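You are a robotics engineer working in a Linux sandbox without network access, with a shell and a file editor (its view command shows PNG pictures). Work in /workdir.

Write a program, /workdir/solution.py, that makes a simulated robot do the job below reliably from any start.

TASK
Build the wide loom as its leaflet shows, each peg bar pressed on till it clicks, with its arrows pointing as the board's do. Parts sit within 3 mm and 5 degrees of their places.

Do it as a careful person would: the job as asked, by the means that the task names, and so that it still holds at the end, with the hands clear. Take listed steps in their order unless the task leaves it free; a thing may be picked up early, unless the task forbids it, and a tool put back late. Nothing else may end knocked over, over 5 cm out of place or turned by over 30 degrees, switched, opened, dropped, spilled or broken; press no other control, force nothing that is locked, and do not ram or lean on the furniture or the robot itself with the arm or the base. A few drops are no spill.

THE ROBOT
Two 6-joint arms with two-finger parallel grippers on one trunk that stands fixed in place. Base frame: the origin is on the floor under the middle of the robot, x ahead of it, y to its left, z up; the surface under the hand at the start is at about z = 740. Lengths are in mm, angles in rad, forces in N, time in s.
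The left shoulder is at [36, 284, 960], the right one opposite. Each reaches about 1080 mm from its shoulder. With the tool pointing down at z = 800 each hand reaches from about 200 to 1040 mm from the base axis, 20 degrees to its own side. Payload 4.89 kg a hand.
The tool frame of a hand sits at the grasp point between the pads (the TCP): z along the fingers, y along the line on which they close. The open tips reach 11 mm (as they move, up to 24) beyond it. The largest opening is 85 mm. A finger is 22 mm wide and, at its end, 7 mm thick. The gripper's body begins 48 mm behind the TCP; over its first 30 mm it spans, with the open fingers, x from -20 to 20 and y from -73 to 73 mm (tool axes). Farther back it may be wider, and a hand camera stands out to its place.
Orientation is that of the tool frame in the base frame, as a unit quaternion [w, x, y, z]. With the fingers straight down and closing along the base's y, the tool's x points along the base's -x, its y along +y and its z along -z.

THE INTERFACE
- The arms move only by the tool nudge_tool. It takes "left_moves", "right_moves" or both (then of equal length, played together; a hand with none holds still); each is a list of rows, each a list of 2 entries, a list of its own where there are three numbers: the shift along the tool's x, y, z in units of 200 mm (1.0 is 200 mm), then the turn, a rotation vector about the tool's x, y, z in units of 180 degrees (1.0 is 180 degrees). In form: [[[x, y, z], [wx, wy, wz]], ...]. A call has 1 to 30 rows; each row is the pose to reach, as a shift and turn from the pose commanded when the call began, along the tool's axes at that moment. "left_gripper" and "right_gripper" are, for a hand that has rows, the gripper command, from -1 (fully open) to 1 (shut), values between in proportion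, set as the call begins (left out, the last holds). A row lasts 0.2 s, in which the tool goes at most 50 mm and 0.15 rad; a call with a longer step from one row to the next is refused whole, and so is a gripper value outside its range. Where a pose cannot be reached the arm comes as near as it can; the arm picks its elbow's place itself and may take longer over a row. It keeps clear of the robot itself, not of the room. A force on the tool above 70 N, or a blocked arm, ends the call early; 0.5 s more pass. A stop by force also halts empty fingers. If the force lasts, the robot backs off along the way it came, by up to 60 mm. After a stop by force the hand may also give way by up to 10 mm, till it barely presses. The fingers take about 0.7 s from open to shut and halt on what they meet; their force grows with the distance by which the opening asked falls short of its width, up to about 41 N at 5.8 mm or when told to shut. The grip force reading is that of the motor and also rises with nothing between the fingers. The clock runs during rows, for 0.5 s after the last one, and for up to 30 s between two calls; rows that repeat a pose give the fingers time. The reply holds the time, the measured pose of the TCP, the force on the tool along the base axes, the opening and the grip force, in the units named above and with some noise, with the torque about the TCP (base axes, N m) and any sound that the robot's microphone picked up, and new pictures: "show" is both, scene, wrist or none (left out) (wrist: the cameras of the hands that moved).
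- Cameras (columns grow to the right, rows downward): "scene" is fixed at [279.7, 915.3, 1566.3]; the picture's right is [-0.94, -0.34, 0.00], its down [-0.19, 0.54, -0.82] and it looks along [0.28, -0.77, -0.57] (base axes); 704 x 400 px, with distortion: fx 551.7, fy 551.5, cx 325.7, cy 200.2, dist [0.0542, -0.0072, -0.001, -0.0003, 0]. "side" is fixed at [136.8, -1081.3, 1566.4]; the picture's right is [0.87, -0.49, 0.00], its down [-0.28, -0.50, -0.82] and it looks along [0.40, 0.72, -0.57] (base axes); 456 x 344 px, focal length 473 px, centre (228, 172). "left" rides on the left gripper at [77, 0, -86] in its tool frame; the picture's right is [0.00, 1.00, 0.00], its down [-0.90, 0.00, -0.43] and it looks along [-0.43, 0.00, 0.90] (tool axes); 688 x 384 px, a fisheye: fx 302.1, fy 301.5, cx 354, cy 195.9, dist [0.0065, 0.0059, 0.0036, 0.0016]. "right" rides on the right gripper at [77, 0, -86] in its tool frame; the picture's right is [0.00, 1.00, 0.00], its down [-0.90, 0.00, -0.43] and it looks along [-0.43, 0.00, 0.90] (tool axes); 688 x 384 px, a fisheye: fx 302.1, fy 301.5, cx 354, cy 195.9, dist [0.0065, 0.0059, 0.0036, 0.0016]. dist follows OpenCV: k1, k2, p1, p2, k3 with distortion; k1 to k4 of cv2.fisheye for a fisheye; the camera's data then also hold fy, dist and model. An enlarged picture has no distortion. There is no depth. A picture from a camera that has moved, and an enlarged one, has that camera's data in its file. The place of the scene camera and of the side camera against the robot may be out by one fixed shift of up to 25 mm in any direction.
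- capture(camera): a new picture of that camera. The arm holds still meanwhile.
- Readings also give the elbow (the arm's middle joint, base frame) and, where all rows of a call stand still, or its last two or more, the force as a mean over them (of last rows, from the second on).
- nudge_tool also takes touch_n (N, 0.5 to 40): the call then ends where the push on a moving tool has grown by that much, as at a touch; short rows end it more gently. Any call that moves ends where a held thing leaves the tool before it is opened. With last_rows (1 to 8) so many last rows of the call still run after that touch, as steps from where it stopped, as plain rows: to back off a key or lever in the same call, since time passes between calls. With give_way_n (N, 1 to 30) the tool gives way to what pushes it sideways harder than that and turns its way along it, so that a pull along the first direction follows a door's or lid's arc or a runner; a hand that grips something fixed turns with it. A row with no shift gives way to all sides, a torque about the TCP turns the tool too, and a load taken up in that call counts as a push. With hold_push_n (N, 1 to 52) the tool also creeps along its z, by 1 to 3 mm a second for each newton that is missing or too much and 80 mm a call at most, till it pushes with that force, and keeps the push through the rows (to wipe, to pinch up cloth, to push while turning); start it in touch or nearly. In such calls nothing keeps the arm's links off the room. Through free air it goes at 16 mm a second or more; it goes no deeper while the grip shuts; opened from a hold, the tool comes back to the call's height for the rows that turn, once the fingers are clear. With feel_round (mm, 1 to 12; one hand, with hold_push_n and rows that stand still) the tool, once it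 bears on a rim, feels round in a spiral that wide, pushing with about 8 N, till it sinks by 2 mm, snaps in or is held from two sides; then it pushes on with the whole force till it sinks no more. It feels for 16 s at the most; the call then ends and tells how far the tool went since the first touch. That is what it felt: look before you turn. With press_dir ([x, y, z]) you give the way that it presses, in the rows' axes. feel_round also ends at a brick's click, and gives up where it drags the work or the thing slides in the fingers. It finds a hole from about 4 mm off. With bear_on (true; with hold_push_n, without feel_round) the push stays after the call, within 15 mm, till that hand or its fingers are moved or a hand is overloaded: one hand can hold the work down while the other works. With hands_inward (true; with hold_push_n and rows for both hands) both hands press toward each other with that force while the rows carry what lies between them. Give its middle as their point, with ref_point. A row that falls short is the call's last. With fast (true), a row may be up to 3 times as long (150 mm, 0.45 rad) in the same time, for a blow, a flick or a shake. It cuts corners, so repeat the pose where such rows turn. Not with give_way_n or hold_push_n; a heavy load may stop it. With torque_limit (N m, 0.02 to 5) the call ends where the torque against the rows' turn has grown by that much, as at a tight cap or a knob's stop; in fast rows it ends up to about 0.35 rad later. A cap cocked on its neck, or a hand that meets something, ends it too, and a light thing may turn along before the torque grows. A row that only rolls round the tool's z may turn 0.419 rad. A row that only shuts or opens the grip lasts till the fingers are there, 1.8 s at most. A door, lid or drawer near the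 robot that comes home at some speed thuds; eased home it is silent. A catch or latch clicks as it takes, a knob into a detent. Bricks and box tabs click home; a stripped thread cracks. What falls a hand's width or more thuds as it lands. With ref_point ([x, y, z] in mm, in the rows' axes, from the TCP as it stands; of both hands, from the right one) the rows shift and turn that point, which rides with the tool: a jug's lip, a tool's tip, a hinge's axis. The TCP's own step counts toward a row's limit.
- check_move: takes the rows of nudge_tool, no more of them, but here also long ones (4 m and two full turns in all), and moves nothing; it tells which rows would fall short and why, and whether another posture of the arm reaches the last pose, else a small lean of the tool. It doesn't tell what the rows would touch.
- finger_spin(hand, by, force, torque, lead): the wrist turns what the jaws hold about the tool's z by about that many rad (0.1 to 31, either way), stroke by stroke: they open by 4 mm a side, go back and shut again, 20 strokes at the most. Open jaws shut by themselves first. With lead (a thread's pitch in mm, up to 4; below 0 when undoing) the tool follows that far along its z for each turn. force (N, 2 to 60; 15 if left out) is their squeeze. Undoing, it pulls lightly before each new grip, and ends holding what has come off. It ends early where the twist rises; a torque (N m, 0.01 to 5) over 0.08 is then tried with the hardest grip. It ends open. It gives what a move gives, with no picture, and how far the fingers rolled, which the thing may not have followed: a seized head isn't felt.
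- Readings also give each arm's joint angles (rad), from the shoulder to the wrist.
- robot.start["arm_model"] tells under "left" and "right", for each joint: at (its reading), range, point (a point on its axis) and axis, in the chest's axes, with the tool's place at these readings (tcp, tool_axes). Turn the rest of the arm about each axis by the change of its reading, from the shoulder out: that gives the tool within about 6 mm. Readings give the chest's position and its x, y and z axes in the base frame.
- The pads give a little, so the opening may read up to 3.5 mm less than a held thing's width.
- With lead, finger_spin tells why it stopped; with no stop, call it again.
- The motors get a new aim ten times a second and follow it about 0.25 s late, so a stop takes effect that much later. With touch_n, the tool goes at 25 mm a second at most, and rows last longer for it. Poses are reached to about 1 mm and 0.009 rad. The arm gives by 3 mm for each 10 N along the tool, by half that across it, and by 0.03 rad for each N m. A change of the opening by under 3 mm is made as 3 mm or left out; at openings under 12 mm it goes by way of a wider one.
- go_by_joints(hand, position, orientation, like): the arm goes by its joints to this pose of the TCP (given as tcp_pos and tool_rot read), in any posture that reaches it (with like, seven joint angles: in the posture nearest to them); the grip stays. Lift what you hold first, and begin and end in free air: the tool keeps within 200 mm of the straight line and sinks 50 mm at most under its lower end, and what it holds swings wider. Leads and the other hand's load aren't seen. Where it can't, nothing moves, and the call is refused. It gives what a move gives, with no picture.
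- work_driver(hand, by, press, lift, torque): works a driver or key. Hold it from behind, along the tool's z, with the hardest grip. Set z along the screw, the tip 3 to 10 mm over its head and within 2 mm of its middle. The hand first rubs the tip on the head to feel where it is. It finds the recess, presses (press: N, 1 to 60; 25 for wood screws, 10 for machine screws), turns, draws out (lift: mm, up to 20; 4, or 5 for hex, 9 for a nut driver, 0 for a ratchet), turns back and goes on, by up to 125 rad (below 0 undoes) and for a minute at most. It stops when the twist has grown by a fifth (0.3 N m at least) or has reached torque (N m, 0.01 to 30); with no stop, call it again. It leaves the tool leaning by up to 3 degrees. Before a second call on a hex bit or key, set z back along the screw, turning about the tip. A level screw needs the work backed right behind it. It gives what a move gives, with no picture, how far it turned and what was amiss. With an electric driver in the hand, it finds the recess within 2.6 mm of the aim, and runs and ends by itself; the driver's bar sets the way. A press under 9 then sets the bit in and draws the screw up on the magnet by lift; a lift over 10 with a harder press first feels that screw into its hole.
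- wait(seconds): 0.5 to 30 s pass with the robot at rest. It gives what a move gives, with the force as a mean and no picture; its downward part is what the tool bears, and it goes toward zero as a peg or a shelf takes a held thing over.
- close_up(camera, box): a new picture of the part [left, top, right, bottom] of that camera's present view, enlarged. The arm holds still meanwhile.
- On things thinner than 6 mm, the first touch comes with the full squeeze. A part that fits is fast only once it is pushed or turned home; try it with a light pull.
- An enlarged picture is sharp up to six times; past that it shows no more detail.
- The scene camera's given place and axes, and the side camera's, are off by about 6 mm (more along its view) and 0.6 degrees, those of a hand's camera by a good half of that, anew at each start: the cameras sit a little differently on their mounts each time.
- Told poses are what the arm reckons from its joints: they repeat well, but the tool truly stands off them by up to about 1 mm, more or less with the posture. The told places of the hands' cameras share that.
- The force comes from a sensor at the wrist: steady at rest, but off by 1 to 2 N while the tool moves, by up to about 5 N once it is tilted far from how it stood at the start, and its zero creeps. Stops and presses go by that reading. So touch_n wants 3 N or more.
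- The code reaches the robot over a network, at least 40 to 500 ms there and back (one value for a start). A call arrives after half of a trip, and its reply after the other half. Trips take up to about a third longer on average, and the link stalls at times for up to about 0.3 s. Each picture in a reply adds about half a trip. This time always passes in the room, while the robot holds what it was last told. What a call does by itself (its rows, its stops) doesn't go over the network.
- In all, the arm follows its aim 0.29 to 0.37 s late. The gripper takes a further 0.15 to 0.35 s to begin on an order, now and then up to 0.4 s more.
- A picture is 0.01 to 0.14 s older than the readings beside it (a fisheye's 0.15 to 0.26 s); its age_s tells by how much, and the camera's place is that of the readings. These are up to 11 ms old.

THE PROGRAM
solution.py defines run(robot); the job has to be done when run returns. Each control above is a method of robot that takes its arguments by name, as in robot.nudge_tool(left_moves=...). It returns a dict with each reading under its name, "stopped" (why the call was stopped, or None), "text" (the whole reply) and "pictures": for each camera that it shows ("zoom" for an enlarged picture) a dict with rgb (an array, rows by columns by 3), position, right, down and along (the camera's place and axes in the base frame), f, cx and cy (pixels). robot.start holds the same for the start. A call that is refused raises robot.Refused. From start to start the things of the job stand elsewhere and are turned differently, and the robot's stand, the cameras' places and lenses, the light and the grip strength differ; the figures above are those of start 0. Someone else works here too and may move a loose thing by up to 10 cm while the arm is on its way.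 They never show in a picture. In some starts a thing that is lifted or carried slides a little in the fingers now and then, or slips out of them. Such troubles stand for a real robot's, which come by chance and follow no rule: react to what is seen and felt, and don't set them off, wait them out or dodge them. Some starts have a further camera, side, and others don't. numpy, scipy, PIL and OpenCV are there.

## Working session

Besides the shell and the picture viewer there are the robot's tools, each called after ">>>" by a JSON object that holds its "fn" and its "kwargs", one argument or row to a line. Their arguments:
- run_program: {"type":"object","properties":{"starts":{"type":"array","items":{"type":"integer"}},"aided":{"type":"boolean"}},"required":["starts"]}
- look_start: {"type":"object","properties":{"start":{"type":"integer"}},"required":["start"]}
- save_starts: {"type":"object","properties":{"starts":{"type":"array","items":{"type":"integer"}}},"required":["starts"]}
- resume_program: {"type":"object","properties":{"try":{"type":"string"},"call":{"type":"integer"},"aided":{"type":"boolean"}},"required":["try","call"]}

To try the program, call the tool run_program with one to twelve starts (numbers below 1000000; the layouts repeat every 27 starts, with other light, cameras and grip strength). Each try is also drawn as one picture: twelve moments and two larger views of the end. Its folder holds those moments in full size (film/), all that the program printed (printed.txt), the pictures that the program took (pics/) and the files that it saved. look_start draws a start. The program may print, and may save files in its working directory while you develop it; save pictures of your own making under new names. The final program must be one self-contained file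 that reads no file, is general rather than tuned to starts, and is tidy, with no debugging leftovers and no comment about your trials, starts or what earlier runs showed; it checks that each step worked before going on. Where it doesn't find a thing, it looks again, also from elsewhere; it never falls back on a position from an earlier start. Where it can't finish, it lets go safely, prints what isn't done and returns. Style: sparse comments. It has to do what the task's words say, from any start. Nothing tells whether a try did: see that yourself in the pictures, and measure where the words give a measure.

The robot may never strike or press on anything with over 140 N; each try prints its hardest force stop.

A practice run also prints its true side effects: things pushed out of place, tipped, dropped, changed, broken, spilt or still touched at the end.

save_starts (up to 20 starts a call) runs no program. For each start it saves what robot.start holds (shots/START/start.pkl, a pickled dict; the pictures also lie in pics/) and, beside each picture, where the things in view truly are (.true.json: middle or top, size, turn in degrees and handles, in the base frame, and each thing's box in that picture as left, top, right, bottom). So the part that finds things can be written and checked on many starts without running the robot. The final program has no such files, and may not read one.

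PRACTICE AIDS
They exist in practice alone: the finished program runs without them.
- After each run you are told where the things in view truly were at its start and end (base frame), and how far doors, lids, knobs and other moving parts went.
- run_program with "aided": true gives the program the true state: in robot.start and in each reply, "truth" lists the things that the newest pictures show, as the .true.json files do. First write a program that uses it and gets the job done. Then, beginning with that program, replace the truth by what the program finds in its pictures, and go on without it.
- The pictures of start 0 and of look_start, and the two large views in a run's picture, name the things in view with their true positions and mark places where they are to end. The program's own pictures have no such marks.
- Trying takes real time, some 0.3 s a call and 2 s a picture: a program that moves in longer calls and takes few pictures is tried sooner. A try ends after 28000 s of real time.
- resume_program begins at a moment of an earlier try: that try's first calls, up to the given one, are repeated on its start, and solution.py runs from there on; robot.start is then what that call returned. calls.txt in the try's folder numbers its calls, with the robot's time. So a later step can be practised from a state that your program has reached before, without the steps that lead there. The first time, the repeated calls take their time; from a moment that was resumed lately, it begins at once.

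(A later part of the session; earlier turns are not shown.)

```bash
cd /workdir && cat dev/p7_do.py
```

```text
# ---------------------------------------------------------------- doing the job

SURVEY_VIEWS = ((500, 0), (770, -8))  # x, lean
CALIBRATION_VIEWS = ((0, 230, -40, 0), (-90, 160, -20, 55), (0, 120, 45, 0), (90, 160, -20, -55), (140, 150, -50, 0))  # twist, z, x, y
SEARCH_POINTS = [np.array([x, y]) for x in (450, 650, 850, 990) for y in (-400, -200, 0, 200, 400)]
IN_FINGERS = (3, 0.6, 2, 0.015, 0.08, 0.02)
AIMS = ((0, 0), (0, 0), (0.9, 0), (-0.9, 0), (0, 0.9), (0, -0.9))  # offsets from a part's place, for one attempt each
PRESSES = (14, 22, 31, 40)


class Job(Planner):
    def __init__(self, robot):
        readings, self.heard = dict(robot.start), collections.Counter()
        super().__init__([Arm(robot, name, readings, self.heard) for name in ('left', 'right')])
        self.robot, self.arm = robot, self.arms[1]
        self.grasp = self.taken = None  # how the part in the hand is held, and how it lay
        self.aim = None  # the tool pose that is being worked toward
        self.overheads, self.ever_seen = [], []
        self.fresh = []  # parts seen since the hand last touched anything
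        self.board_lost = False
        self.lookouts, self.searches, self.dead_ends = [], 0, 0
        self.doubts = []

    # moving

    def travel(self, goal):
        """Takes the hand over the things on the table, and round the leaflets, to a pose above the goal."""
        arm, self.aim = self.arm, goal
        start, end = arm.raised(arm.pose), arm.raised(goal)
        back = [shift(min(600 - pose[0, 3], 0)) @ pose for pose in (start, end)]

        def margin(pose):
            reach = arm.posture(pose)[0]
            return min(reach, self.surroundings.clearance(arm.balls(pose, arm.gap, arm.load)), 12) if self.surroundings else reach

        for stops in ([start, end], [start, back[0], end], [start, back[1], end], [start, *back, end]):
            path = [arm.raised(pose) for a, b in zip(stops, stops[1:]) for pose in arm.between(a, b)]
            if min(map(margin, path)) > min(margin(start), margin(end)) - 0.5:
                break
        arm.move(start, *path)

    def lower(self, goal):
        if self.arm.feel(goal, 7, 4) and self.arm.pose[2, 3] > goal[2, 3] + 1.5:
            raise Trouble('something is in the way')

    def park(self):
        self.travel(shift(450, 500 * self.arm.side, 1050) @ DOWN)

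    def use(self, arm):
        if arm is not self.arm:
            self.park()
            self.arm = arm

    # looking

    def survey(self):
        views = []
        for arm in self.arms:
            self.use(arm)
            for x, lean in SURVEY_VIEWS:
                self.travel(shift(x, 230 * arm.side, 1050) @ turn_y(lean) @ DOWN)
                views.append((arm, arm.view()))
            arm.white = table_white(views[-2][1])
            for _, view in views[-2:]:
                view.rgb /= arm.white
        self.overheads = [Overhead(view) for _, view in views]
        self.board = find_board(self.overheads)
        self.remap()
        for arm in self.arms[::-1]:
            self.calibrate(arm)
        for arm, view in views:
            view.set_mount(arm.mount)
        self.overheads = [Overhead(view) for _, view in views]
        for overhead in self.overheads:
            self.note_parts(overhead)
        self.remap()
        self.fresh = []
        self.lookouts = [(point, False) for point in SEARCH_POINTS]

    def remap(self):
        self.ever_seen += self.loose + self.loom
        self.surroundings = Surroundings(self.overheads, self.ever_seen)

    def uncover(self, overheads):
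        if any(self.surroundings.hides(part) for part in self.loose if part not in self.ever_seen):
            self.overheads += overheads
            self.remap()

    def calibrate(self, arm):
        for _ in range(3):
            if self.board is None or self.board_lost:
                self.search_board()
            self.use(arm)
            views = []
            for twist, z, x, y in CALIBRATION_VIEWS:
                pose = shift(*self.board[:2, 3] + (x, y * arm.side), TABLE_Z + z) @ turn_z(-arm.side * twist) @ DOWN
                if arm.posture(pose)[0] > 10 and self.surroundings.clearance(arm.balls(pose, arm.gap)) > 15:
                    self.travel(pose)
                    views.append(arm.view())
            mount, board, agreement = calibrate(views, self.board)
            if agreement > 0.8:
                arm.mount, self.board = mount, board
                return
            self.board_lost = True
        raise Stuck('the cameras could not be calibrated on the board')

    def look_at(self, point, distance=130, twists=(0, 45, -45, 90, -90), arm=None):
        """Takes a picture of that place from above, and notes what it shows."""
        free = [self.arm] if self.arm.load else [arm] if arm else self.arms
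        choice = self.viewpoint(point, distance, free, twists)
        if not choice:
            return None
        self.use(choice.arm)
        self.travel(choice.pose)
        if not self.arm.load and self.arm.gap < 60:
            self.arm.grip(73)
        view = self.arm.view()
        if self.arm.load:
            view.hidden |= cv2.dilate(view.mask([self.arm.held.corners]), disc(25))
        overhead = Overhead(view)
        self.note_board(overhead)
        if not self.board_lost:
            self.note_parts(overhead)
            self.uncover([overhead])
        return overhead

    def note_board(self, overhead):
        if self.board is not None and not self.board_lost:
            pose, agreement, count = fit_loom(overhead.view, self.board, self.fitted, (4, 2))
            if count < 70 or (agreement > 0.5 and close(pose, self.board, 5, 2)):
                return
        board = find_board([overhead], self.fitted)
        self.board_lost = board is None
        if not self.board_lost:
            self.board = board

    def note_parts(self, overhead):
        for part in [part for part in self.loose if is_gone(overhead, part)]:
            self.forget(part)
        for part in find_parts(overhead, sorted({slot.kind for slot in self.empty_slots})):
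            same = [old for old in self.loose if overlap(old, part)]
            if not self.on_board(part) and all(part.mark > old.mark * (1 if old in self.fresh else 0.5) for old in same):
                self.loose = [old for old in self.loose if old not in same] + [part]
                self.fresh.append(part)

    def forget(self, part):
        self.loose.remove(part)
        self.start_search(part.middle[:2])

    def start_search(self, near):
        """Lookouts are places to look at, and whether to study them from several sides."""
        sweep = sorted(SEARCH_POINTS, key=lambda point: np.linalg.norm(point - near))
        around = [near + step for step in ((-120, 0), (0, 120), (0, -120), (120, 0))]
        self.lookouts = [(near, True)] + [(point, False) for point in sweep[:6]] + [(point, True) for point in around]
        self.lookouts += [(point, False) for point in sweep[6:]] + [(self.board[:2, 3], True)]

    def search(self):
        """One more look for the parts that aren't accounted for."""
        point, closely = self.lookouts.pop(0)
        self.searches += 1
        if closely:
            self.study(point)
        else:
            self.look_at(point, 190, np.roll((0, 60, -60), self.searches))

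    def study(self, point, may_follow=True):
        """Looks at a place from three sides, to find what has fallen there whichever way it lies."""
        missing, known = self.missing, list(self.loose)
        choice = self.viewpoint(point, 160, self.arms)
        if not choice:
            return
        overheads = [self.look_at(point, 160, (twist, 0.6 * twist, twist + 30), choice.arm) for twist in (100, 0, -100)]
        overheads = list(filter(None, overheads))
        if len(overheads) < 2 or self.board_lost:
            return
        for part in [part for part in self.loose if part.kind in missing and not any(overlap(part, old) for old in known)]:
            if fit_anyhow(overheads, part, (2, 1.2), ON_TABLE)[0].mark < 0.65:
                self.loose.remove(part)
        for kind in self.missing:
            part = locate(overheads, kind, point, self.loose + self.loom)
            if part and may_follow and np.linalg.norm(part.middle[:2] - point) > 80:
                return self.study(part.middle[:2], False)
            if part:
                part.mark = 4.0
                self.loose.append(part)
                self.fresh.append(part)
        self.uncover(overheads)

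    def search_board(self):
        self.board_lost = True
        near = (650, 0) if self.board is None else self.board[:2, 3]
        for point in [near] + sorted(SEARCH_POINTS, key=lambda point: np.linalg.norm(point - near)):
            self.look_at(point, 230)
            if not self.board_lost:
                return self.remap()
        raise Stuck('the board was not found')

    @property
    def missing(self):
        held = [self.arm.load] if self.arm.load else []
        return collections.Counter(slot.kind for slot in self.empty_slots) - collections.Counter(part.kind for part in self.loose + held)

    # handling

    @property
    def holding(self):
        return Plan(0, self.arm, self.arm.held, self.grasp._replace(pose=inverse(self.arm.load.pose)))

    def pick(self, plan):
        _, arm, part, grasp = plan
        self.use(arm)
        self.fresh = []
        self.travel(part.pose @ grasp.pose)
        arm.grip(grasp.opening)
        self.lower(shift(z=32) @ self.aim)
        view = arm.view(part.corners, 25)
        screens = [other.corners for other in self.loose if other is not part and spacing(part, other) < 60]
        seen, agreement = refit(view, part, (4, 2.5, 1.5, 1), screens)
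        if agreement < (0.4 if self.on_board(part) else 0.5) or wrong_way(view, seen):
            self.forget(part)
            raise Trouble('a part does not lie as it was seen')
        replan = abs(seen.roll - part.roll) > 5
        part.pose = seen.pose
        if replan:
            return self.fresh.append(part)
        part.mark, approach = 0, part.pose @ shift(z=grasp.sidestep) @ grasp.pose
        arm.settle(shift(z=30) @ approach, [(0, 0, 0)], 0.7)
        self.lower(approach)
        if grasp.use == DRAG:
            return self.drag(part, grasp.slide)
        if grasp.sidestep:
            arm.feel(part.pose @ grasp.pose, 5)
        load = part.moved(inverse(arm.pose))
        arm.grip(0)
        if not grasp.width - (3 if part.upright or part.on_side else 11) < arm.gap < grasp.width + 3:
            arm.grip(grasp.opening)
            raise Trouble('the fingers did not get hold of a part')
        self.loose.remove(part)
        arm.load, arm.load_gap, self.grasp, self.taken = load, arm.gap, grasp, part
        arm.move(shift(z=12) @ arm.pose, step=6)

    def drag(self, part, slide):
        arm = self.arm
        self.dragged += 1
        self.mishaps.append(self.aim)
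        part.pose = shift(*slide) @ part.pose
        self.forget(part)
        if arm.feel(shift(z=-8) @ arm.pose, 4):
            arm.send(arm.between(arm.pose, shift(*slide) @ arm.pose, 3), hold_push_n=4)
        arm.move(shift(z=20) @ arm.pose, step=10)

    def deliver(self):
        """Takes the held part to its place on the loom or, if it can't go there as it is held, to a spot on the table."""
        goal = self.seat(self.holding, self.room()) if self.grasp.use == FIT else NOWHERE
        if goal is NOWHERE:
            self.put_down(self.free_spot())
        else:
            self.install(goal)

    def free_spot(self):
        """The held part as it is to be put down; at worst, that is where it was taken from."""
        goal = self.spot(self.holding, self.room())
        return self.taken if goal is NOWHERE else Part(self.arm.load.kind, goal.pose)

    def put_down(self, part):
        goal = part.pose @ inverse(self.arm.load.pose)
        self.travel(goal)
        self.lower(shift(z=15) @ goal)
        self.arm.feel(shift(z=-5) @ goal, 5)
        self.loose.append(part.settled)
        if abs(part.roll) > 120:
            self.topple(part)
        self.release()

    def topple(self, part):
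        """Lets go of a part that lies on its back, and rolls it onto its side with a rising stroke of one pad."""
        arm, way = self.arm, part.across * np.sign(part.roll)
        arm.grip(self.grasp.opening)
        touch = shift(*way * ((arm.gap - arm.load_gap) / 2 + 1)) @ arm.pose
        arm.move(touch, shift(*14 * way + 16 * UP) @ touch, step=3)

    def release(self):
        self.arm.grip(self.grasp.opening)
        self.arm.move(self.arm.pose @ shift(z=-18), step=7)

    def regrasp(self, reason):
        self.grasp = self.grasp._replace(use=FETCH)
        raise Trouble(reason)

    def sight(self, reaches):
        """Measures the held part and the loom in one picture."""
        arm = self.arm
        view = arm.view()
        pose, agreement, _ = fit(view, arm.held, reaches, IN_FINGERS, arm.pose[:3, :3])
        if agreement < 0.6 or wrong_way(view, Part(arm.load.kind, pose)):
            self.regrasp('a part does not sit in the fingers as it should')
        arm.load.pose = inverse(arm.pose) @ pose
        skew = np.degrees(rotvec(arm.load.pose @ self.grasp.pose))
        if np.hypot(skew[0], skew[2]) > 2.8 or abs(skew[1]) > 10:
            self.aim = None
            self.regrasp('a part has slid in the fingers')
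        pose, agreement, _ = fit_loom(view, self.board, self.fitted, reaches, [arm.held.corners])
        if agreement < 0.55:
            self.board_lost = True
            raise Trouble('the board is not where it was')
        self.board = pose

    def install(self, goal):
        arm, rail = self.arm, goal.slot.kind == 'rail'

        def above(height):
            return shift(z=height) @ self.board @ goal.pose @ inverse(arm.load.pose)

        self.heard['snap'] = 0
        self.travel(above(0))
        self.sight((6, 4, 2, 1.2))
        arm.move(arm.raised(above(0)))
        self.lower(above(14))
        for offset in AIMS:
            self.sight((3, 2, 1, 1))
            aside = shift(*self.board[:3, :2] @ offset)
            arm.settle(aside @ above(13 if rail else 11), apply(arm.load.pose, [(-50, 0, 0), (50, 0, 0)]), 0.7)
            arm.feel(aside @ above(-5), 7, 1.0)
            if arm.pose[2, 3] - above(0)[2, 3] < (2.5 if rail else 3.4):
                break
            arm.move(above(14), step=7)
        else:
            self.regrasp('a part does not go into its place')
        self.start_search(arm.pose[:2, 3])
        self.release()
        if rail:
            self.check_rail(goal.slot)
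        elif not self.press(goal.slot):
            self.doubts.append('a %s bar did not click' % goal.slot.kind)
        print('Fitted part %d of %d (%s)' % (len(self.fitted), len(LEAFLET), goal.slot.kind))

    def check_rail(self, slot):
        rail = slot.moved(self.board)
        pose, agreement, _ = fit(self.arm.view(), rail, (3, 2, 1))
        if agreement < 0.6 or not close(pose, rail.pose, 3, 2):
            raise Trouble('a rail does not lie on its pins')
        self.fitted.append(slot)

    def press_poses(self, slot):
        return [self.board @ slot.pose @ shift(-0.5, 0, BAR_HEIGHT + tip_reach(0)) @ turn_z(side) @ DOWN for side in (-90, 90)]

    def press(self, slot):
        """Presses on a bar's pegs with the shut fingers, harder each time, till it clicks. Tells whether it did."""
        arm, heard = self.arm, self.heard
        top = min(self.press_poses(slot), key=lambda pose: apart(pose, arm.pose)[1])
        if not heard['snap']:
            arm.move(shift(z=20) @ top)
            arm.grip(0)
            touched = arm.feel(shift(z=-8) @ top, 7, 2.0)
            if not heard['snap'] and not (touched and -2.5 < arm.pose[2, 3] - top[2, 3] < 4):
                raise Trouble('a bar does not sit on its studs')
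        self.fitted.append(slot)
        for force in PRESSES:
            if not heard['snap']:
                arm.feel(shift(z=-6 - 0.45 * force) @ top, force)
        for peg in (0, -20, 20):
            if not heard['snap']:
                arm.move(shift(z=10) @ arm.pose, top @ shift(0, peg, -10))
                arm.feel(top @ shift(0, peg, 10), 10)
                arm.send([arm.pose] * 12, hold_push_n=52)
                arm.move(shift(z=25) @ arm.pose, step=10)
        arm.move(shift(z=25) @ top, step=10)
        return heard['snap'] > 0

    def mend(self):
        """After bars were heard to pop off: those seen out of place count as loose; failing that, all are pressed on again."""
        bars = [slot for slot in self.fitted if slot.kind != 'rail']
        displaced = [slot for slot in self.misplaced() if slot in bars]
        for slot in displaced or bars[::-1]:
            if self.heard['pop']:
                self.heard['pop'] -= 1
                self.fitted.remove(slot)
                self.start_search(slot.moved(self.board).middle[:2])
                if not displaced:
                    arm, top = min(itertools.product(self.arms, self.press_poses(slot)), key=lambda way: way[0].strain(way[1]))
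                    self.use(arm)
                    self.travel(top)
                    self.heard['snap'] = 0
                    self.heard['pop'] += not self.press(slot)
        if self.heard['pop'] and not displaced:
            self.heard['pop'] = 0
            self.doubts.append('a bar may have come loose')

    # the whole job

    def misplaced(self):
        """The fitted parts that a new picture doesn't show in their places, the worst first."""
        if self.board_lost:
            self.search_board()
        overhead = self.look_at(self.board[:2, 3], 170)
        if not overhead or self.board_lost:
            raise Trouble('the loom was not seen')
        self.board = fit_loom(overhead.view, self.board, self.fitted, (4, 2, 1))[0]
        parts, scores = self.loom[1:], {}
        for slot, part in zip(self.fitted, parts):
            screens = [bar.corners for bar in parts if bar.kind != 'rail' and bar is not part]
            pose, agreement, _ = fit(overhead.view, part, (3, 2, 1), screens=screens)
            scores[slot] = agreement if close(pose, part.pose, 3, 5) else 0.0
        return sorted((slot for slot in scores if scores[slot] < 0.4), key=scores.get)

    def inspect(self):
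        self.doubts += ['a %s part is not seen to be in its place' % slot.kind for slot in self.misplaced()]

    def step(self):
        if self.board_lost:
            self.search_board()
        elif self.arm.load:
            self.deliver()
        elif self.missing and self.lookouts:
            self.search()
        elif self.heard['pop'] and not any(map(self.on_board, self.loose)):
            self.mend()
        else:
            self.take_next()

    def take_next(self):
        plan = self.next_plan()
        if not plan:
            return self.look_afresh()
        if plan.part in self.fresh:
            return self.pick(plan)
        self.look_at(plan.part.middle[:2], arm=plan.arm)
        if plan.part not in self.loose or self.board_lost:
            return
        if plan.part.mark:
            self.fresh.append(plan.part)
        else:
            self.forget(plan.part)

    def look_afresh(self):
        """Forgets the parts that are wanted but can't be got at, so that they are searched for anew."""
        kind = self.open_slots[0].kind
        self.dead_ends += 1
        if self.dead_ends > 3:
            raise Stuck('no further %s part can be found and got hold of' % kind)
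        self.start_search(self.board[:2, 3])
        for part in [part for part in self.loose if part.kind == kind]:
            self.overheads += filter(None, [self.look_at(part.middle[:2], 160)])
        for part in [part for part in self.loose if part.kind == kind]:
            self.forget(part)
        self.remap()

    def withdraw(self):
        if self.arm.load:
            self.put_down(self.free_spot())
        self.park()

    def recover(self):
        arm, self.fresh = self.arm, []
        if arm.load and arm.gap < arm.load_gap - 5:
            arm.load = None
            self.start_search(arm.pose[:2, 3])
        elif self.aim is not None:
            self.mishaps.append(self.aim)

    def persist(self, action, attempts=4):
        """Tries an action till it goes through without trouble."""
        for _ in range(attempts):
            try:
                return action()
            except (Trouble, self.robot.Refused) as trouble:
                print('Trying again:', trouble)
                self.recover()
        raise Stuck('a step failed again and again')

    def build(self):
        self.persist(self.survey)
        for _ in range(300):
            if not self.empty_slots and not self.heard['pop']:
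                return self.persist(self.inspect)
            self.persist(self.step, 12)
        raise Stuck('too many attempts')


def run(robot):
    job = Job(robot)
    for stage in (job.build, lambda: job.persist(job.withdraw)):
        try:
            stage()
        except Stuck as reason:
            job.doubts.append(str(reason))
    for kind, count in collections.Counter(slot.kind for slot in job.empty_slots).items():
        job.doubts.append('%s parts not fitted: %d' % (kind, count))
    print('Not done: ' + '; '.join(job.doubts) if job.doubts else 'The loom is built.')
```

```bash
cd /workdir && ./mk.sh && cat dev/p3_arm.py dev/p5_plan.py
```

```text
1695 solution.py


# ---------------------------------------------------------------- the arms

class Trouble(Exception):
    """A step went wrong; the job lets go, looks again and carries on."""


class Stuck(Exception):
    """The job can't be finished."""


def tip_reach(gap):
    """How far the fingertips stand beyond the TCP."""
    return np.sqrt(57.15 ** 2 - (gap / 2 - 5.5) ** 2) - 32.7


def hand_solids(gap):
    """The hand as its own camera sees it, in the tool frame."""
    tip, half = tip_reach(gap), gap / 2
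    knuckle = block((-19, half + 2, tip - 50), (19, half + 16, tip - 38))
    finger = [block((-12, half - 1, tip - 40), (12, half + 8.5, tip + 1)),
              block((-9, half, tip - 45), (9, half + 15, tip - 4)),
              np.vstack([knuckle, block((-20, 7, -78), (20, 22, -74))]),
              np.vstack([block((-15, half + 6, tip - 62), (15, half + 24, tip - 42)), block((-15, 35 + gap / 5, -88), (15, 72, -70))])]
    palm = np.vstack([block((-14, -24, -60), (17, 24, -50)), block((-30, -40, -80), (30, 40, -70))])
    return finger + [solid * (1, -1, 1) for solid in finger] + [palm]


@functools.lru_cache
def hand_balls(gap):
    """Balls (x, y, z, radius) that enclose the hand; those of the finger pads have no radius."""
    tip, half = tip_reach(gap), gap / 2
    side = [(x, half + y, tip - z, 0) for x in (-11, -4, 4, 11) for y in (0, 7) for z in (0, 6, 13, 21, 29, 37)]
    side += [(x, half + 13, tip - z, 0) for x in (-8, 0, 8) for z in (6, 13, 21, 29)]
    side += [(0, y, z, 15) for y, z in np.linspace((half + 12, tip - 46), (50 + gap / 10, -70), 4)] + [(0, 20, -72, 26)]
    middle = [(0, 0, -z, 42) for z in (108, 135, 165, 195)] + [(0, 0, -242, 56), (0, 0, -270, 50)]
    middle += [(-41, 0, -82, 22), (-41, 0, -104, 22), (82, 0, -87, 26), (55, 0, -104, 10)]
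    return np.vstack([side, np.array(side) * (1, -1, 1, 1), middle])


def fisheye_pixels(camera, local):
    radius = np.maximum(np.hypot(local[:, 0], local[:, 1]), 1e-6)
    angle = np.arctan2(radius, local[:, 2])
    angle = angle * (1 + sum(k * angle ** (2 * i + 2) for i, k in enumerate(camera['dist'][:4])))
    return local[:, :2] * (angle / radius)[:, None] * (camera['f'], camera['fy']) + (camera['cx'], camera['cy'])


class Arm:
    WIDE = (-195, -196, 195, 188)

    def __init__(self, robot, name, readings, heard):
        self.robot, self.name, self.readings, self.heard = robot, name, readings, heard
        model = robot.start['arm_model'][name]
        joints = np.array(model['point']) + robot.start['chest position']
        axis = np.array(model['axis'][1])
        planar = joints - np.outer((joints - joints[0]) @ axis, axis)
        self.base = joints[0]
        self.upper, self.fore = np.linalg.norm(planar[3] - planar[1]), np.linalg.norm(planar[4] - planar[3])
        self.wrist = abs((joints[6] - joints[5]) @ model['axis'][5])
        self.sideways = (joints[5] - joints[0]) @ axis
        self.length = (model['tcp'] + np.array(robot.start['chest position']) - joints[5]) @ model['tool_axes'][2]
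        self.side = np.sign(self.base[1])
        self.camera = robot.start['pictures'][name]
        self.told_camera = inverse(self.pose) @ camera_pose(self.camera)
        self.mount = np.eye(4)
        self.white = np.ones(3)
        self.load = None  # the part in the fingers, in the tool frame
        self.load_gap = 0.0

    @property
    def pose(self):
        w, x, y, z = self.readings[self.name + '_tool_rot']
        return frame(Rotation.from_quat([x, y, z, w]).as_matrix(), self.readings[self.name + '_tcp_pos'])

    @property
    def gap(self):
        return self.readings[self.name + '_finger_gap']

    @property
    def held(self):
        return self.load.moved(self.pose)

    def posture(self, pose):
        """The spare reach (mm), the last joint's angle, the bearing of the arm and balls round its wrist."""
        along = pose[:3, 2]
        centre = pose[:3, 3] - self.length * along
        offset = centre - self.base
        bearing = np.arctan2(offset[1], offset[0]) - np.arcsin(self.sideways / max(np.hypot(*offset[:2]), 150))
        axis = np.array([-np.sin(bearing), np.cos(bearing), 0])
        link = unit(np.array([-along[2] * axis[1], along[2] * axis[0], along[0] * axis[1] - along[1] * axis[0]]))
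        joint = centre - self.wrist * link
        fore_end = joint - self.sideways * axis
        stretch = np.linalg.norm(fore_end - self.base)
        spare = min(self.upper + self.fore - 5 - stretch, stretch - 230)
        roll = np.arctan2(-link @ pose[:3, 1], -link @ pose[:3, 0])
        return spare, roll, bearing, np.array([[*joint, 56], [*fore_end, 60]])

    def strain(self, pose):
        """How awkward it is to work at a pose; infinite where the arm can't get there and lift off again."""
        spare, roll, bearing, _ = self.posture(pose)
        spare = min(spare, self.posture(shift(z=75) @ pose)[0])
        across = max(-self.side * apply(pose, [(0, 0, 0), (0, 0, -self.length)])[:, 1])
        folded = abs(np.cos(bearing) * pose[1, 2] - np.sin(bearing) * pose[0, 2])
        if spare < 0 or abs(roll) > 2.9 or across > 280 or folded > 0.78:
            return np.inf
        inward = unit(self.base[:2] - pose[:2, 3]) @ pose[:2, 2]
        return 150 / (spare + 6) + 25 * max(abs(roll) - 2.3, 0) + 0.04 * max(across, 0) + 20 * max(inward, 0)

    def balls(self, pose, opening, load=None):
        """Balls round the hand, the wrist and the load."""
        hand = hand_balls(round(opening))
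        balls = [np.column_stack([apply(pose, hand[:, :3]), hand[:, 3]]), self.posture(pose)[3]]
        if load:
            balls.append(np.pad(apply(pose, load.corners), ((0, 0), (0, 1))))
        return np.vstack(balls)

    def raised(self, pose):
        """The pose, lifted as far as needed for the hand and its load to pass over everything on the table."""
        balls = self.balls(pose, self.gap, self.load)
        return shift(z=max(SAFE_Z - (balls[:, 2] - balls[:, 3]).min(), 0)) @ pose

    def unwound(self, pose):
        """Position, lean and twist of a pose; the twist keeps count of the last joint's turn."""
        axis = np.cross(-UP, pose[:3, 2])
        lean = unit(axis) * np.arccos(np.clip(-pose[2, 2], -1, 1))
        twist = np.radians(heading(turn(-lean) @ pose @ DOWN))
        _, roll, bearing, _ = self.posture(pose)
        return np.array([*pose[:3, 3], *lean[:2], twist + 2 * np.pi * np.round((bearing + roll - twist) / (2 * np.pi))])

    def between(self, start, end, step=35.0):
        a, b = self.unwound(start), self.unwound(end)
        turning = np.linalg.norm(b[3:5] - a[3:5]) + abs(b[5] - a[5])
        count = int(max(1, np.ceil(np.linalg.norm(b[:3] - a[:3]) / step), np.ceil(turning / 0.13)))
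        return [shift(*v[:3]) @ turn((v[3], v[4], 0)) @ turn((0, 0, v[5])) @ DOWN for v in np.linspace(a, b, count + 1)[1:]]

    def listen(self, reply):
        self.heard.update({sound: str(reply.get('heard')).count(sound) for sound in ('snap', 'pop')})

    def send(self, poses, **options):
        """One call that goes through the poses. Returns why it was stopped, if it was."""
        steps = [inverse(self.pose) @ pose for pose in poses]
        rows = [[(step[:3, 3] / 200).tolist(), (rotvec(step) / np.pi).tolist()] for step in steps]
        reply = self.robot.nudge_tool(**{self.name + '_moves': rows}, **options)
        self.readings.update(reply)
        self.listen(reply)
        if self.load and self.gap < self.load_gap - 5:
            raise Trouble('the part left the fingers')
        return reply['stopped']

    def move(self, *goals, step=40.0):
        for route in (goals, goals[-1:]):
            poses = [pose for a, b in zip((self.pose, *route), route) for pose in self.between(a, b, step)]
            poses += poses[-1:] * 2
            for rows in np.array_split(poses, np.ceil(len(poses) / 22)):
                stopped = self.send(rows)
                if stopped:
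                    raise Trouble('a move was stopped: ' + stopped)
            if close(self.pose, goals[-1], 4, 2):
                return
        raise Trouble('a pose was not reached')

    def feel(self, goal, force, step=1.5):
        """Goes straight to the goal or till the hand meets this force. Tells whether it did."""
        poses = self.between(self.pose, goal, max(step, apart(self.pose, goal)[0] / 27))
        stopped = self.send(poses + poses[-1:] * 2, touch_n=force)
        if stopped and 'force' not in stopped:
            raise Trouble('a move was stopped: ' + stopped)
        return bool(stopped)

    def settle(self, goal, points, within):
        """Repeats a move till the given points (tool frame) stand over their places; the arm skips tiny steps."""
        for attempt in range(4):
            error = np.linalg.norm((apply(self.pose, points) - apply(goal, points))[:, :2], axis=1).max()
            if error < within and apart(self.pose, goal)[0] < 1.5:
                return
            self.move(*[shift(z=2) @ goal] * (attempt > 0), goal, step=10)

    def grip(self, opening):
        self.load = None
        if abs(self.gap - opening) > 1:
            self.send([self.pose], **{self.name + '_gripper': float(np.clip(1 - 2 * opening / 85, -1, 1))})

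    def view(self, points=None, border=15):
        """An enlarged picture of these points, or a wide one."""
        height, width = self.camera['rgb'].shape[:2]
        box = np.add(self.WIDE, (self.camera['cx'], self.camera['cy']) * 2)
        if points is not None:
            pixels = fisheye_pixels(self.camera, apply(inverse(self.pose @ self.told_camera @ self.mount), points))
            box = np.concatenate([pixels.min(0) - border, pixels.max(0) + border])
        low = np.clip(box[:2], (60, 0), (width - 140, height - 80))
        high = np.clip(box[2:], low + 60, (width - 60, height))
        reply = self.robot.close_up(camera=self.name, box=[int(v) for v in (*low, *high)])
        self.listen(reply)
        view = View(reply['pictures']['zoom'], self.mount, [apply(self.pose, solid) for solid in hand_solids(self.gap)])
        view.rgb /= self.white
        return view


# ---------------------------------------------------------------- room to move

class Surroundings:
    """Where the table is bare, and how far any point is from the leaflets, the wall and other things on the tables."""
    STEP = 5.0
    ORIGIN = np.array([150.0, -750.0, TABLE_Z])
    CLUTTER_HEIGHT, LEAFLET_HEIGHT, LEAFLET_DEPTH = 58.0, 275.0, 190.0

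    def __init__(self, overheads, parts):
        self.points = self.ORIGIN + self.STEP * np.stack(np.meshgrid(range(240), range(300), [0], indexing='ij'), -1)[:, :, 0]
        table, loom, other = np.zeros((3, 240, 300), bool)
        for overhead in overheads:
            grey = overhead.seen & (overhead.saturation < 0.06) & (overhead.darkness < 0.3)
            grey &= overhead.light < 1.25 * np.median(overhead.light[grey])
            state = np.where(cv2.medianBlur(grey.astype(np.uint8), 5), 1, 3).astype(np.uint8)
            state[cv2.dilate(overhead.mask([part.corners for part in parts]), disc(13)) > 0] = 2
            state = overhead.sample(overhead.project(self.points), state * overhead.seen)
            table, loom, other = table | (state == 1), loom | (state == 2), other | (state == 3)
        taken = ndimage.binary_opening(~table & ~loom, np.ones((3, 3)))
        x = self.points[:, :, 0]
        sheets = ndimage.binary_opening(other & ~table, np.ones((6, 18))) & (x > 760)
        feet = np.where(sheets.any(0), x[sheets.argmax(0), 0], np.inf)
        feet = ndimage.minimum_filter1d(feet, 5) - self.STEP
        slope = np.clip((x - feet) * self.LEAFLET_HEIGHT / self.LEAFLET_DEPTH, 0, self.LEAFLET_HEIGHT)
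        height = np.where(x >= feet, slope, taken * self.CLUTTER_HEIGHT)
        height[x > feet[110:190].min() + self.LEAFLET_DEPTH] = np.inf
        patches = ndimage.label(height == 0)[0]
        self.bare = patches == 1 + np.bincount(patches.ravel())[1:].argmax()
        filled = height[:, :, None] > np.arange(70) * self.STEP
        self.distances = ndimage.distance_transform_edt(~filled, self.STEP).astype(np.float32) - self.STEP / 2

    def cells(self, points):
        return ((points - self.ORIGIN) / self.STEP).T

    def clearance(self, balls):
        return (ndimage.map_coordinates(self.distances, self.cells(balls[:, :3]), order=1, mode='nearest') - balls[:, 3]).min()

    def hides(self, part):
        """Whether a part has been taken for something fixed."""
        return not ndimage.map_coordinates(self.bare, self.cells(part.spine)[:2], order=0).all()


class Room:
    """The surroundings together with the loom's parts as they lie now."""

    def __init__(self, surroundings, parts):
        self.surroundings, self.parts = surroundings, parts
        self.inverses = np.array([inverse(part.pose @ shift(*middle)) for part in parts for middle, _ in part.shape.boxes])
        self.halves = np.array([half for part in parts for _, half in part.shape.boxes])

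    def clearance(self, balls):
        """The least distance of the balls from anything; below zero also where one of them meets the table."""
        if (balls[:, 2] - 1.1 * balls[:, 3]).min() < TABLE_Z + 0.3:
            return -1.0
        low = balls[balls[:, 2] - balls[:, 3] < SAFE_Z + 20]
        local = low[:, :3] @ self.inverses[:, :3, :3].transpose(0, 2, 1) + self.inverses[:, None, :3, 3]
        outside = np.linalg.norm(np.maximum(np.abs(local) - self.halves[:, None], 0), axis=2)
        return (outside - low[:, 3]).min(initial=self.surroundings.clearance(balls))

    def catches(self, pose, width):
        """Whether fingers that close to this width get anything between their tips."""
        points = [(x, y * (width + 6), tip_reach(width) - 1) for x in (-9, 0, 9) for y in np.linspace(-0.5, 0.5, 11)]
        return self.clearance(np.pad(apply(pose, points), ((0, 0), (0, 1)))) <= 0

    def free_radii(self):
        """For each cell of the table, how far the bare table reaches round it."""
        bare = self.surroundings.bare.astype(np.uint8)
        for part in self.parts:
            cv2.fillConvexPoly(bare, cv2.convexHull(np.round(self.surroundings.cells(part.corners)[1::-1].T).astype(np.int32)), 0)
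        return cv2.distanceTransform(bare, cv2.DIST_L2, 5) * self.surroundings.STEP


# ---------------------------------------------------------------- grasps

# The tool's pose in the part's frame; rolls are those at which the part can be put down again from this grasp.
# The fingers come down a sidestep farther out along the part's z. A drag slides the part instead of lifting it.
Grasp = collections.namedtuple('Grasp', 'pose opening width cost rolls use sidestep slide', defaults=[0, None])
FIT, STAND_UP, FETCH, DRAG = range(4)


def peg_grasps(bar):
    """The fingers close along the bar on the caps of four pegs. This leaves them room in the loom, and lets the hand
    lean round the bar, to take it lying and put it down standing. One finger stays outside the row, so they can't jam in it."""
    def both_ends(angle, aside, side, cost, rolls, use):
        depth = 3.0 - 1.3 * abs(np.sin(np.radians(angle)))
        hand = turn_x(angle) @ shift(0, aside, tip_reach(73) - depth) @ turn_z(side) @ DOWN
        return [Grasp(shift(x - 0.45, 0, 25.2) @ hand, 73, 67.3, cost, rolls, use) for x in (-10, 10)]

    grasps, up = [], np.sign(bar.roll)
    if bar.on_side:
        for lean, side in itertools.product((47, 38, 30, 20, 0, -15, -30), (-90, 90)):
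            angle, aside = up * (lean - 90), up * 0.13 * lean
            most = 64 if side == 90 * up else 38  # the hand can't lean far toward its camera
            rolls = [up * roll for roll in (0, 6, 12) if 90 - lean - roll <= most]
            if rolls:
                grasps += both_ends(angle, aside, side, abs(rolls[0]) + 0.3 * abs(lean - 32), rolls, STAND_UP)
            grasps += both_ends(angle, aside, side, 0.5 * abs(lean), [90 * up], FETCH)
    elif abs(bar.roll) < 90:
        for lean, aside, side in itertools.product((0, -14, 14, -28, 28), (0, -6, 6), (-90, 90)):
            angle = lean if bar.upright else lean - bar.roll
            use = FIT if bar.upright and not aside and abs(lean) < 20 else FETCH
            grasps += both_ends(angle, aside, side, 0.8 * abs(lean) + 3 * abs(aside), [90 * up * (abs(angle) > 45)], use)
    return grasps


def stud_grasps(rail):
    """A rail on its side is stood up by its second and fourth stud, with the fingers' edges against its top."""
    if not rail.on_side:
        return []
    up = np.sign(rail.roll)
    pose = shift(z=RAIL_THICK + 10.5) @ turn_x(-90 * up) @ shift(z=tip_reach(54) - 6) @ turn_z(90 * up) @ DOWN
    return [Grasp(pose, 60, 53.5, 0, [28 * up, 34 * up], STAND_UP, 3)]


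def cross_grasps(part):
    """The fingers close across the part. The hand may pitch along it and, a little, roll round it."""
    axes = frame(np.column_stack([part.pose[:3, 0], part.across, np.cross(part.pose[:3, 0], part.across)]), part.middle)
    local = apply(inverse(axes), np.vstack(part.solids))
    low, high = local.min(0), local.max(0)
    base = inverse(part.pose) @ axes @ shift(0, (low[1] + high[1]) / 2, low[2])
    width, rail, grasps = high[1] - low[1], part.kind == 'rail', []
    for place, pitch, roll in itertools.product(PEGS, (0, -15, 15, -30, 30, -45, 45), (0, -8, 8, -15, 15)):
        tilt, opening = np.radians(abs(pitch)), width + (9 if roll else 11)
        corner_to_peg = (min(6.5 / np.tan(max(tilt, 0.01)), 22) - 6.5 * np.tan(tilt)) / 2
        along = place * (1.25 if rail else 1) + np.sign(pitch) * (corner_to_peg - 11 * np.cos(tilt))
        height = 1.8 + 11 * np.sin(tilt) + (opening / 2 + 7) * np.sin(np.radians(abs(roll))) * np.cos(tilt)
        cost = 0.5 * abs(pitch) + 2.2 * abs(roll) + 0.25 * abs(place)
        use = FIT if rail and part.upright and not roll and cost < 14 else FETCH
        for flip in (0, 180):
            pose = base @ shift(along, 0, height) @ turn_y(pitch) @ turn_x(roll) @ shift(z=tip_reach(width)) @ turn_z(flip) @ DOWN
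            grasps.append(Grasp(pose, opening, width, cost, [part.roll], use))
            if not pitch and not roll:
                grasps.append(Grasp(pose @ shift(z=-4), width + 6, width, cost + 20, [part.roll], FETCH))
    return grasps


def grasps_for(part, use):
    grasps = stud_grasps(part) if part.kind == 'rail' else peg_grasps(part)
    if use == FETCH or part.kind == 'rail':
        grasps += cross_grasps(part)
    return [grasp for grasp in grasps if grasp.use == use or (use == FETCH and grasp.use == FIT)]
```

```bash
cd /workdir && cat dev/p6_plan.py dev/p1_geom.py
```

```text
# ---------------------------------------------------------------- choosing the next step

Plan = collections.namedtuple('Plan', 'cost arm part grasp')
Goal = collections.namedtuple('Goal', 'cost pose slot')  # where a held part is to go; no slot means on the table
Viewpoint = collections.namedtuple('Viewpoint', 'cost arm pose')
NOWHERE = Goal(np.inf, None, None)


def cheapest(choices, count=None):
    return sorted((choice for choice in choices if choice.cost < np.inf), key=lambda choice: choice.cost)[:count]


class Planner:
    """What is known about the table, and what is best done next."""

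    def __init__(self, arms):
        self.arms = arms
        self.surroundings = self.board = None
        self.loose = []
        self.fitted = []  # entries of LEAFLET
        self.mishaps = []  # tool poses at which something went wrong
        self.dragged = 0

    @property
    def empty_slots(self):
        return [slot for slot in LEAFLET if slot not in self.fitted]

    @property
    def open_slots(self):
        """The places that the leaflet's present step has still to fill."""
        return [slot for slot in self.empty_slots if slot.kind == self.empty_slots[0].kind]

    @property
    def loom(self):
        return [] if self.board is None else [Part('board', self.board)] + [slot.moved(self.board) for slot in self.fitted]

    def on_board(self, part):
        return over_board(self.board, part.spine)

    def room(self, without=None):
        return Room(self.surroundings, self.loom + [part for part in self.loose if part is not without])

    def effort(self, arm, pose, opening, room):
        strain = arm.strain(pose)
        clearance = room.clearance(arm.balls(pose, opening)) if strain < np.inf else 0
        if clearance < 0.1:
            return np.inf
        return strain + 60 / (clearance + 1) + 300 * (clearance < 1) + self.misgiving(pose)

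    def misgiving(self, pose):
        return 25 * sum(close(pose, mishap, 15, 12) for mishap in self.mishaps)

    def holds(self, part, use, room):
        plans, fallen = [], self.on_board(part)
        for grasp in grasps_for(part, use):
            pose = part.pose @ grasp.pose
            cost = grasp.cost + 400 * (fallen and room.catches(pose, grasp.width))
            plans += [Plan(cost + self.effort(arm, pose, grasp.opening, room), arm, part, grasp) for arm in self.arms]
        return plans

    def clear_slots(self, mover=None):
        fallen = [part for part in self.loose if part is not mover and self.on_board(part)]
        return [slot for slot in self.open_slots if all(spacing(slot.moved(self.board), part) >= 25 for part in fallen)]

    def seat(self, plan, room):
        """The best place on the loom for a part in this grasp."""
        goals = [NOWHERE]
        for slot in self.clear_slots(plan.part):
            if slot.kind == plan.part.kind:
                for pose in [slot.pose] + [slot.pose @ turn_z(180)] * (slot.kind == 'rail'):
                    goals.append(Goal(self.effort(plan.arm, self.board @ pose @ plan.grasp.pose, plan.grasp.opening, room), pose, slot))
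        return min(goals, key=lambda goal: goal.cost)

    def spot(self, plan, room):
        """The best place on the table for a part in this grasp, with an eye to the grasp that follows."""
        _, arm, part, grasp = plan
        radii, points = room.free_radii(), self.surroundings.points
        way = np.linalg.norm(points - part.middle, axis=2) + 2 * np.linalg.norm(points - (600, 130 * arm.side, TABLE_Z), axis=2)
        costs = np.where(radii > 24, 0.02 * way + 0.3 * np.maximum(95 - radii, 0), np.inf)
        goals = []
        while len(goals) < 300 and costs.min() < np.inf:
            cell = np.unravel_index(costs.argmin(), costs.shape)
            for yaw, roll in itertools.product(range(0, 360, 30), grasp.rolls):
                rest = resting(part.kind, points[cell], yaw, roll)
                free = ndimage.map_coordinates(radii, self.surroundings.cells(rest.spine)[:2], order=1).min()
                if free > 24:
                    cost = self.effort(arm, rest.pose @ grasp.pose, grasp.opening, room) + 300 / free
                    goals.append(Goal(cost + costs[cell] + 0.7 * abs(roll - 90 * round(roll / 90)), rest.pose, None))
            costs[np.linalg.norm(points - points[cell], axis=2) < 60] = np.inf
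        return min([NOWHERE] + [self.with_sequel(part.kind, goal, room) for goal in cheapest(goals, 8)], key=lambda goal: goal.cost)

    def with_sequel(self, kind, goal, room):
        part = Part(kind, goal.pose).settled
        sequel = min([100] + [plan.cost for plan in self.holds(part, FIT if part.upright else STAND_UP, room)])
        return goal._replace(cost=goal.cost + sequel)

    def drags(self, part):
        """Ways to slide a part, with the shut fingertips on its top, to where it can be grasped."""
        room, yaw, plans = self.room(part), heading(part.pose), []
        touches = [shift(*part.top + UP * (tip_reach(0) + 3)) @ turn_z(yaw + twist) @ DOWN for twist in range(0, 360, 90)]
        for angle, distance in itertools.product(range(0, 360, 45), (20, 45, 70)):
            slide = apply(turn_z(yaw + angle), (distance, 0, 0))
            path = [shift(*slide * share) for share in np.linspace(0, 1, 8)]
            slid = part.moved(path[-1])
            if self.surroundings.hides(slid) or max(sunk(part.moved(step), room.parts) for step in path) > sunk(part, room.parts) + 2.5:
                continue
            sequel = min(plan.cost for plan in self.holds(slid, FETCH, room)) + 0.3 * distance
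            for arm, touch in itertools.product(self.arms, touches):
                cost = sequel + sum(self.effort(arm, step @ touch, 0, room) for step in path) / len(path)
                plans.append(Plan(cost, arm, part, Grasp(inverse(part.pose) @ touch, 0, 0, 0, [], DRAG, slide=slide)))
        return plans

    def next_plan(self):
        """What has fallen on the loom comes first, then the parts of the leaflet's present step."""
        fallen = [part for part in self.loose if self.on_board(part)]
        kinds = [slot.kind for slot in self.clear_slots()]
        return self.plan_for(fallen) or self.plan_for([part for part in self.loose if part.kind in kinds])

    def plan_for(self, wanted):
        """Fit one of these parts, stand one up, fetch one to where that can be done, clear the way to one or drag it free."""
        in_the_way = [part for part in self.loose if part not in wanted and any(spacing(part, other) < 50 for other in wanted)]
        best = Plan(np.inf, None, None, None)
        for parts, use, extra in ((wanted, FIT, 0), (wanted, STAND_UP, 40), (wanted, FETCH, 100), (in_the_way, FETCH, 170)):
            if best.cost < extra + 30:
                break
            rooms = {part: self.room(part) for part in parts}
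            plans = cheapest((plan for part in parts for plan in self.holds(part, use, rooms[part])), 12)
            for plan in plans:
                if extra + plan.cost + 30 * (use != FIT) < best.cost:
                    goal = (self.seat if use == FIT else self.spot)(plan, rooms[plan.part])
                    best = min(best, plan._replace(cost=extra + plan.cost + goal.cost), key=lambda plan: plan.cost)
        if best.cost > 400 and self.dragged < 8:
            drags = [plan._replace(cost=plan.cost + 300 + 100 * self.dragged) for part in wanted for plan in self.drags(part)]
            best = min([best] + drags, key=lambda plan: plan.cost)
        return best if best.part else None

    def viewpoint(self, point, distance, arms, twists=(0, 45, -45, 90, -90)):
        """An arm and a pose from which its camera looks at a point of the table, or None."""
        choices = []
        for arm, lean, twist in itertools.product(arms, (0, 12, 24, 36), twists):
            bearing = np.degrees(np.arctan2(point[1] - arm.base[1], point[0] - arm.base[0]))
            pose = shift(*point[:2], TABLE_Z) @ turn_z(bearing) @ turn_y(-lean) @ turn_z(twist) @ shift(z=distance) @ DOWN
            pose = arm.raised(pose @ shift(0.3 * distance - 35))
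            if arm.posture(pose)[0] > 10 and self.surroundings.clearance(arm.balls(pose, arm.gap, arm.load)) > 12:
                cost = arm.strain(shift(z=-75) @ pose) + lean + 0.1 * abs(twist - twists[0]) + self.misgiving(pose)
                choices.append(Viewpoint(cost, arm, pose))
        return next(iter(cheapest(choices)), None)
"""Builds the wide loom: four stud rails on the board, then the yellow, teal and pink peg bars.

Lengths are in mm. A pose is a 4 x 4 matrix in the base frame. A part's x axis runs along it
(for the board and the bars: the way the arrows point) and its origin is the middle of its underside.
"""
import collections
import functools
import itertools

import cv2
import numpy as np
from scipy import ndimage
from scipy.spatial.transform import Rotation

TABLE_Z = 740.0
SAFE_Z = TABLE_Z + 72  # nothing that lies on the table, the finished loom included, stands this high
BOARD_THICK, RAIL_THICK, BAR_THICK, BAR_HEIGHT = 20.0, 11.5, 9.0, 26.0
RAIL_PLACES = (-75.0, -25.0, 25.0, 75.0)
BAR_PLACES = {
    'yellow': [(x, 0.0) for x in (-55.0, 45.0)],
    'teal': [(x, y) for y in (-24.0, 24.0) for x in (-45.0, 55.0)],
    'pink': [(x, y) for y in (-48.0, 48.0) for x in (-55.0, 45.0)],
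}
KINDS = ('rail', *BAR_PLACES)
TIPPED = 103.0  # the roll of a bar that lies on its edge and its pegs' caps
RAIL_ROLLS, BAR_ROLLS = (0, 90, -90, 142, -142), (0, 90, -90, TIPPED, -TIPPED)  # how they can lie on a level top
PEGS = (-40.0, -20.0, 0.0, 20.0, 40.0)
UP = np.array([0.0, 0.0, 1.0])


# ---------------------------------------------------------------- poses

def frame(rotation=None, origin=(0, 0, 0)):
    pose = np.eye(4)
    if rotation is not None:
        pose[:3, :3] = rotation
    pose[:3, 3] = origin
    return pose


def shift(x=0.0, y=0.0, z=0.0):
    return frame(None, (x, y, z))


def turn(vector):
    return frame(cv2.Rodrigues(np.asarray(vector, float))[0])


def turn_x(degrees):
    return turn((np.radians(degrees), 0, 0))


def turn_y(degrees):
    return turn((0, np.radians(degrees), 0))


def turn_z(degrees):
    return turn((0, 0, np.radians(degrees)))


def rotvec(pose):
    return Rotation.from_matrix(pose[:3, :3]).as_rotvec()


def inverse(pose):
    return frame(pose[:3, :3].T, -pose[:3, :3].T @ pose[:3, 3])


def apply(pose, points):
    return np.asarray(points, float) @ pose[:3, :3].T + pose[:3, 3]


def heading(pose):
    return np.degrees(np.arctan2(pose[1, 0], pose[0, 0]))


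def apart(a, b):
    """Distance (mm) and angle (degrees) between two poses."""
    return np.linalg.norm(a[:3, 3] - b[:3, 3]), np.degrees(np.linalg.norm(rotvec(inverse(a) @ b)))


def close(a, b, distance, angle):
    return bool(np.linalg.norm(a[:3, 3] - b[:3, 3]) < distance and apart(a, b)[1] < angle)


def unit(vectors):
    return vectors / np.maximum(np.linalg.norm(vectors, axis=-1, keepdims=True), 1e-9)


DOWN = turn_y(180)


# ---------------------------------------------------------------- shapes

def block(low, high):
    return np.array(list(itertools.product(*zip(low, high))), float)


def ring(x, z, radius, count=14, front=np.inf):
    angles = np.arange(count) * 2 * np.pi / count
    return np.column_stack([x + np.minimum(radius * np.cos(angles), front), radius * np.sin(angles), np.full(count, z)])


def arrow(x, y, z, length, width):
    return np.array([[x, y - width / 2, z], [x + length, y, z], [x, y + width / 2, z]])


class Shape:
    """A block with rounded edges, convex knobs and flat marks on its top, and the colour contrasts that show them.

    Blur is how many pixels too far out the block's outline appears; crisp is the weight of any sharp step in brightness."""

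    def __init__(self, low, high, rounding, knobs, marks, contrast, mark_contrast, blur=0.0, crisp=0.0):
        self.body = block(low, high)
        self.core = block(np.add(low, rounding), np.subtract(high, rounding))
        self.rounding, self.knobs, self.marks, self.blur, self.crisp = rounding, knobs, marks, blur, crisp
        self.contrast, self.mark_contrast = np.array(contrast, float), np.array(mark_contrast, float)
        self.solids = [self.body] + knobs
        self.low, self.high = np.vstack(self.solids).min(0), np.vstack(self.solids).max(0)
        self.corners = block(self.low, self.high)
        self.middle = (self.low + self.high) / 2
        groups = [self.body] + ([np.vstack(knobs)] if high[1] < 10 else knobs)
        self.boxes = np.array([[(group.max(0) + group.min(0)) / 2, np.ptp(group, axis=0) / 2] for group in groups])


def bar_shape(contrast):
    pegs = []
    for x in PEGS:
        pegs.append(np.vstack([ring(x, 9, 5.4, front=4.4), ring(x, 11.5, 4.9, front=4.0), ring(x, 14.5, 3.1, front=2.0)]))
        pegs.append(np.vstack([ring(x, z, 3.0, front=1.9) for z in (14, 24.5)]))
        pegs.append(np.vstack([ring(x, z, 4.2, front=3.3) for z in (24.7, 25.8)]))
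    marks = [arrow(x + 6.75, 0, BAR_THICK, 7.0, 12.2) for x in PEGS[:-1]]
    return Shape((-49.45, -7.9, 0), (49.45, 7.9, BAR_THICK - 0.1), 0.15, pegs, marks, contrast, np.negative(contrast))


def rail_shape():
    studs = [np.vstack([ring(x, RAIL_THICK, 3), ring(x, RAIL_THICK + 5, 2.5)]) for x in (-48, -24, 0, 24, 48)]
    holes = [ring(x, RAIL_THICK, 3.55, 20) for x in (-63, 63)]
    return Shape((-72, -8.1, 0), (72, 8.1, RAIL_THICK), 0.4, studs, holes, (-1.1, -0.1, 0.9), DARK, 0.15, 3.0)


def board_shape():
    pins = [np.vstack([ring(x, 20, 3, 8), ring(x, 30, 3, 8)]) + (0, y, 0) for x in RAIL_PLACES for y in (-63, 63)]
    marks = [arrow(108.5, y, BOARD_THICK, 12, 20.4) for y in (-40, 0, 40)]
    return Shape((-125, -85, 0), (125, 80, BOARD_THICK), 2.6, pins, marks, (1, 0, -1), DARK, -0.4)


DARK = (-1 / 3, -1 / 3, -1 / 3)
SHAPES = {'board': board_shape(), 'rail': rail_shape(), 'yellow': bar_shape((0, 1, -1)),
          'teal': bar_shape((-1, 0.5, 0.5)), 'pink': bar_shape((0.5, -1, 0.5))}


class Part:
    def __init__(self, kind, pose, mark=0.0):
        self.kind, self.pose, self.shape = kind, pose, SHAPES[kind]
        self.mark = mark  # how well it was seen

    def moved(self, by):
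        return Part(self.kind, by @ self.pose)

    @property
    def middle(self):
        return apply(self.pose, self.shape.middle)

    @property
    def corners(self):
        return apply(self.pose, self.shape.corners)

    @property
    def spine(self):
        return apply(self.pose, self.shape.middle + np.outer(np.linspace(-0.9, 0.9, 13), (self.shape.high[0], 0, 0)))

    @property
    def keel(self):
        return self.spine + self.pose[:3, 2] * (BAR_THICK / 2 - self.shape.middle[2])

    @property
    def solids(self):
        return [apply(self.pose, solid) for solid in self.shape.solids]

    @property
    def roll(self):
        """Its turn about its own length in degrees: 0 when it stands upright."""
        return np.degrees(np.arctan2(self.pose[2, 1], self.pose[2, 2]))

    @property
    def upright(self):
        return self.pose[2, 2] > 0.95

    @property
    def on_side(self):
        return abs(self.pose[2, 1]) > 0.994

    @property
    def across(self):
        return unit(np.cross(UP, self.pose[:3, 0]))

    @property
    def top(self):
        points = np.vstack(self.solids)
        return points[points[:, 2] > points[:, 2].max() - 1].mean(0)

    @property
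    def settled(self):
        """How it will lie on the table once it has been put down."""
        return resting(self.kind, self.middle, heading(self.pose), np.clip(90 * round(self.roll / 90), -90, 90))


def resting(kind, position, yaw, roll, height=TABLE_Z):
    """A part that lies level at this height, its middle over the position."""
    part = Part(kind, turn_z(yaw) @ turn_x(roll))
    return part.moved(shift(*(position[:2] - part.middle[:2]), height - np.vstack(part.solids)[:, 2].min()))


LEAFLET = [Part('rail', shift(x, 0, BOARD_THICK) @ turn_z(90)) for x in RAIL_PLACES]
LEAFLET += [Part(kind, shift(x, y, BOARD_THICK + RAIL_THICK)) for kind, places in BAR_PLACES.items() for x, y in places]
```

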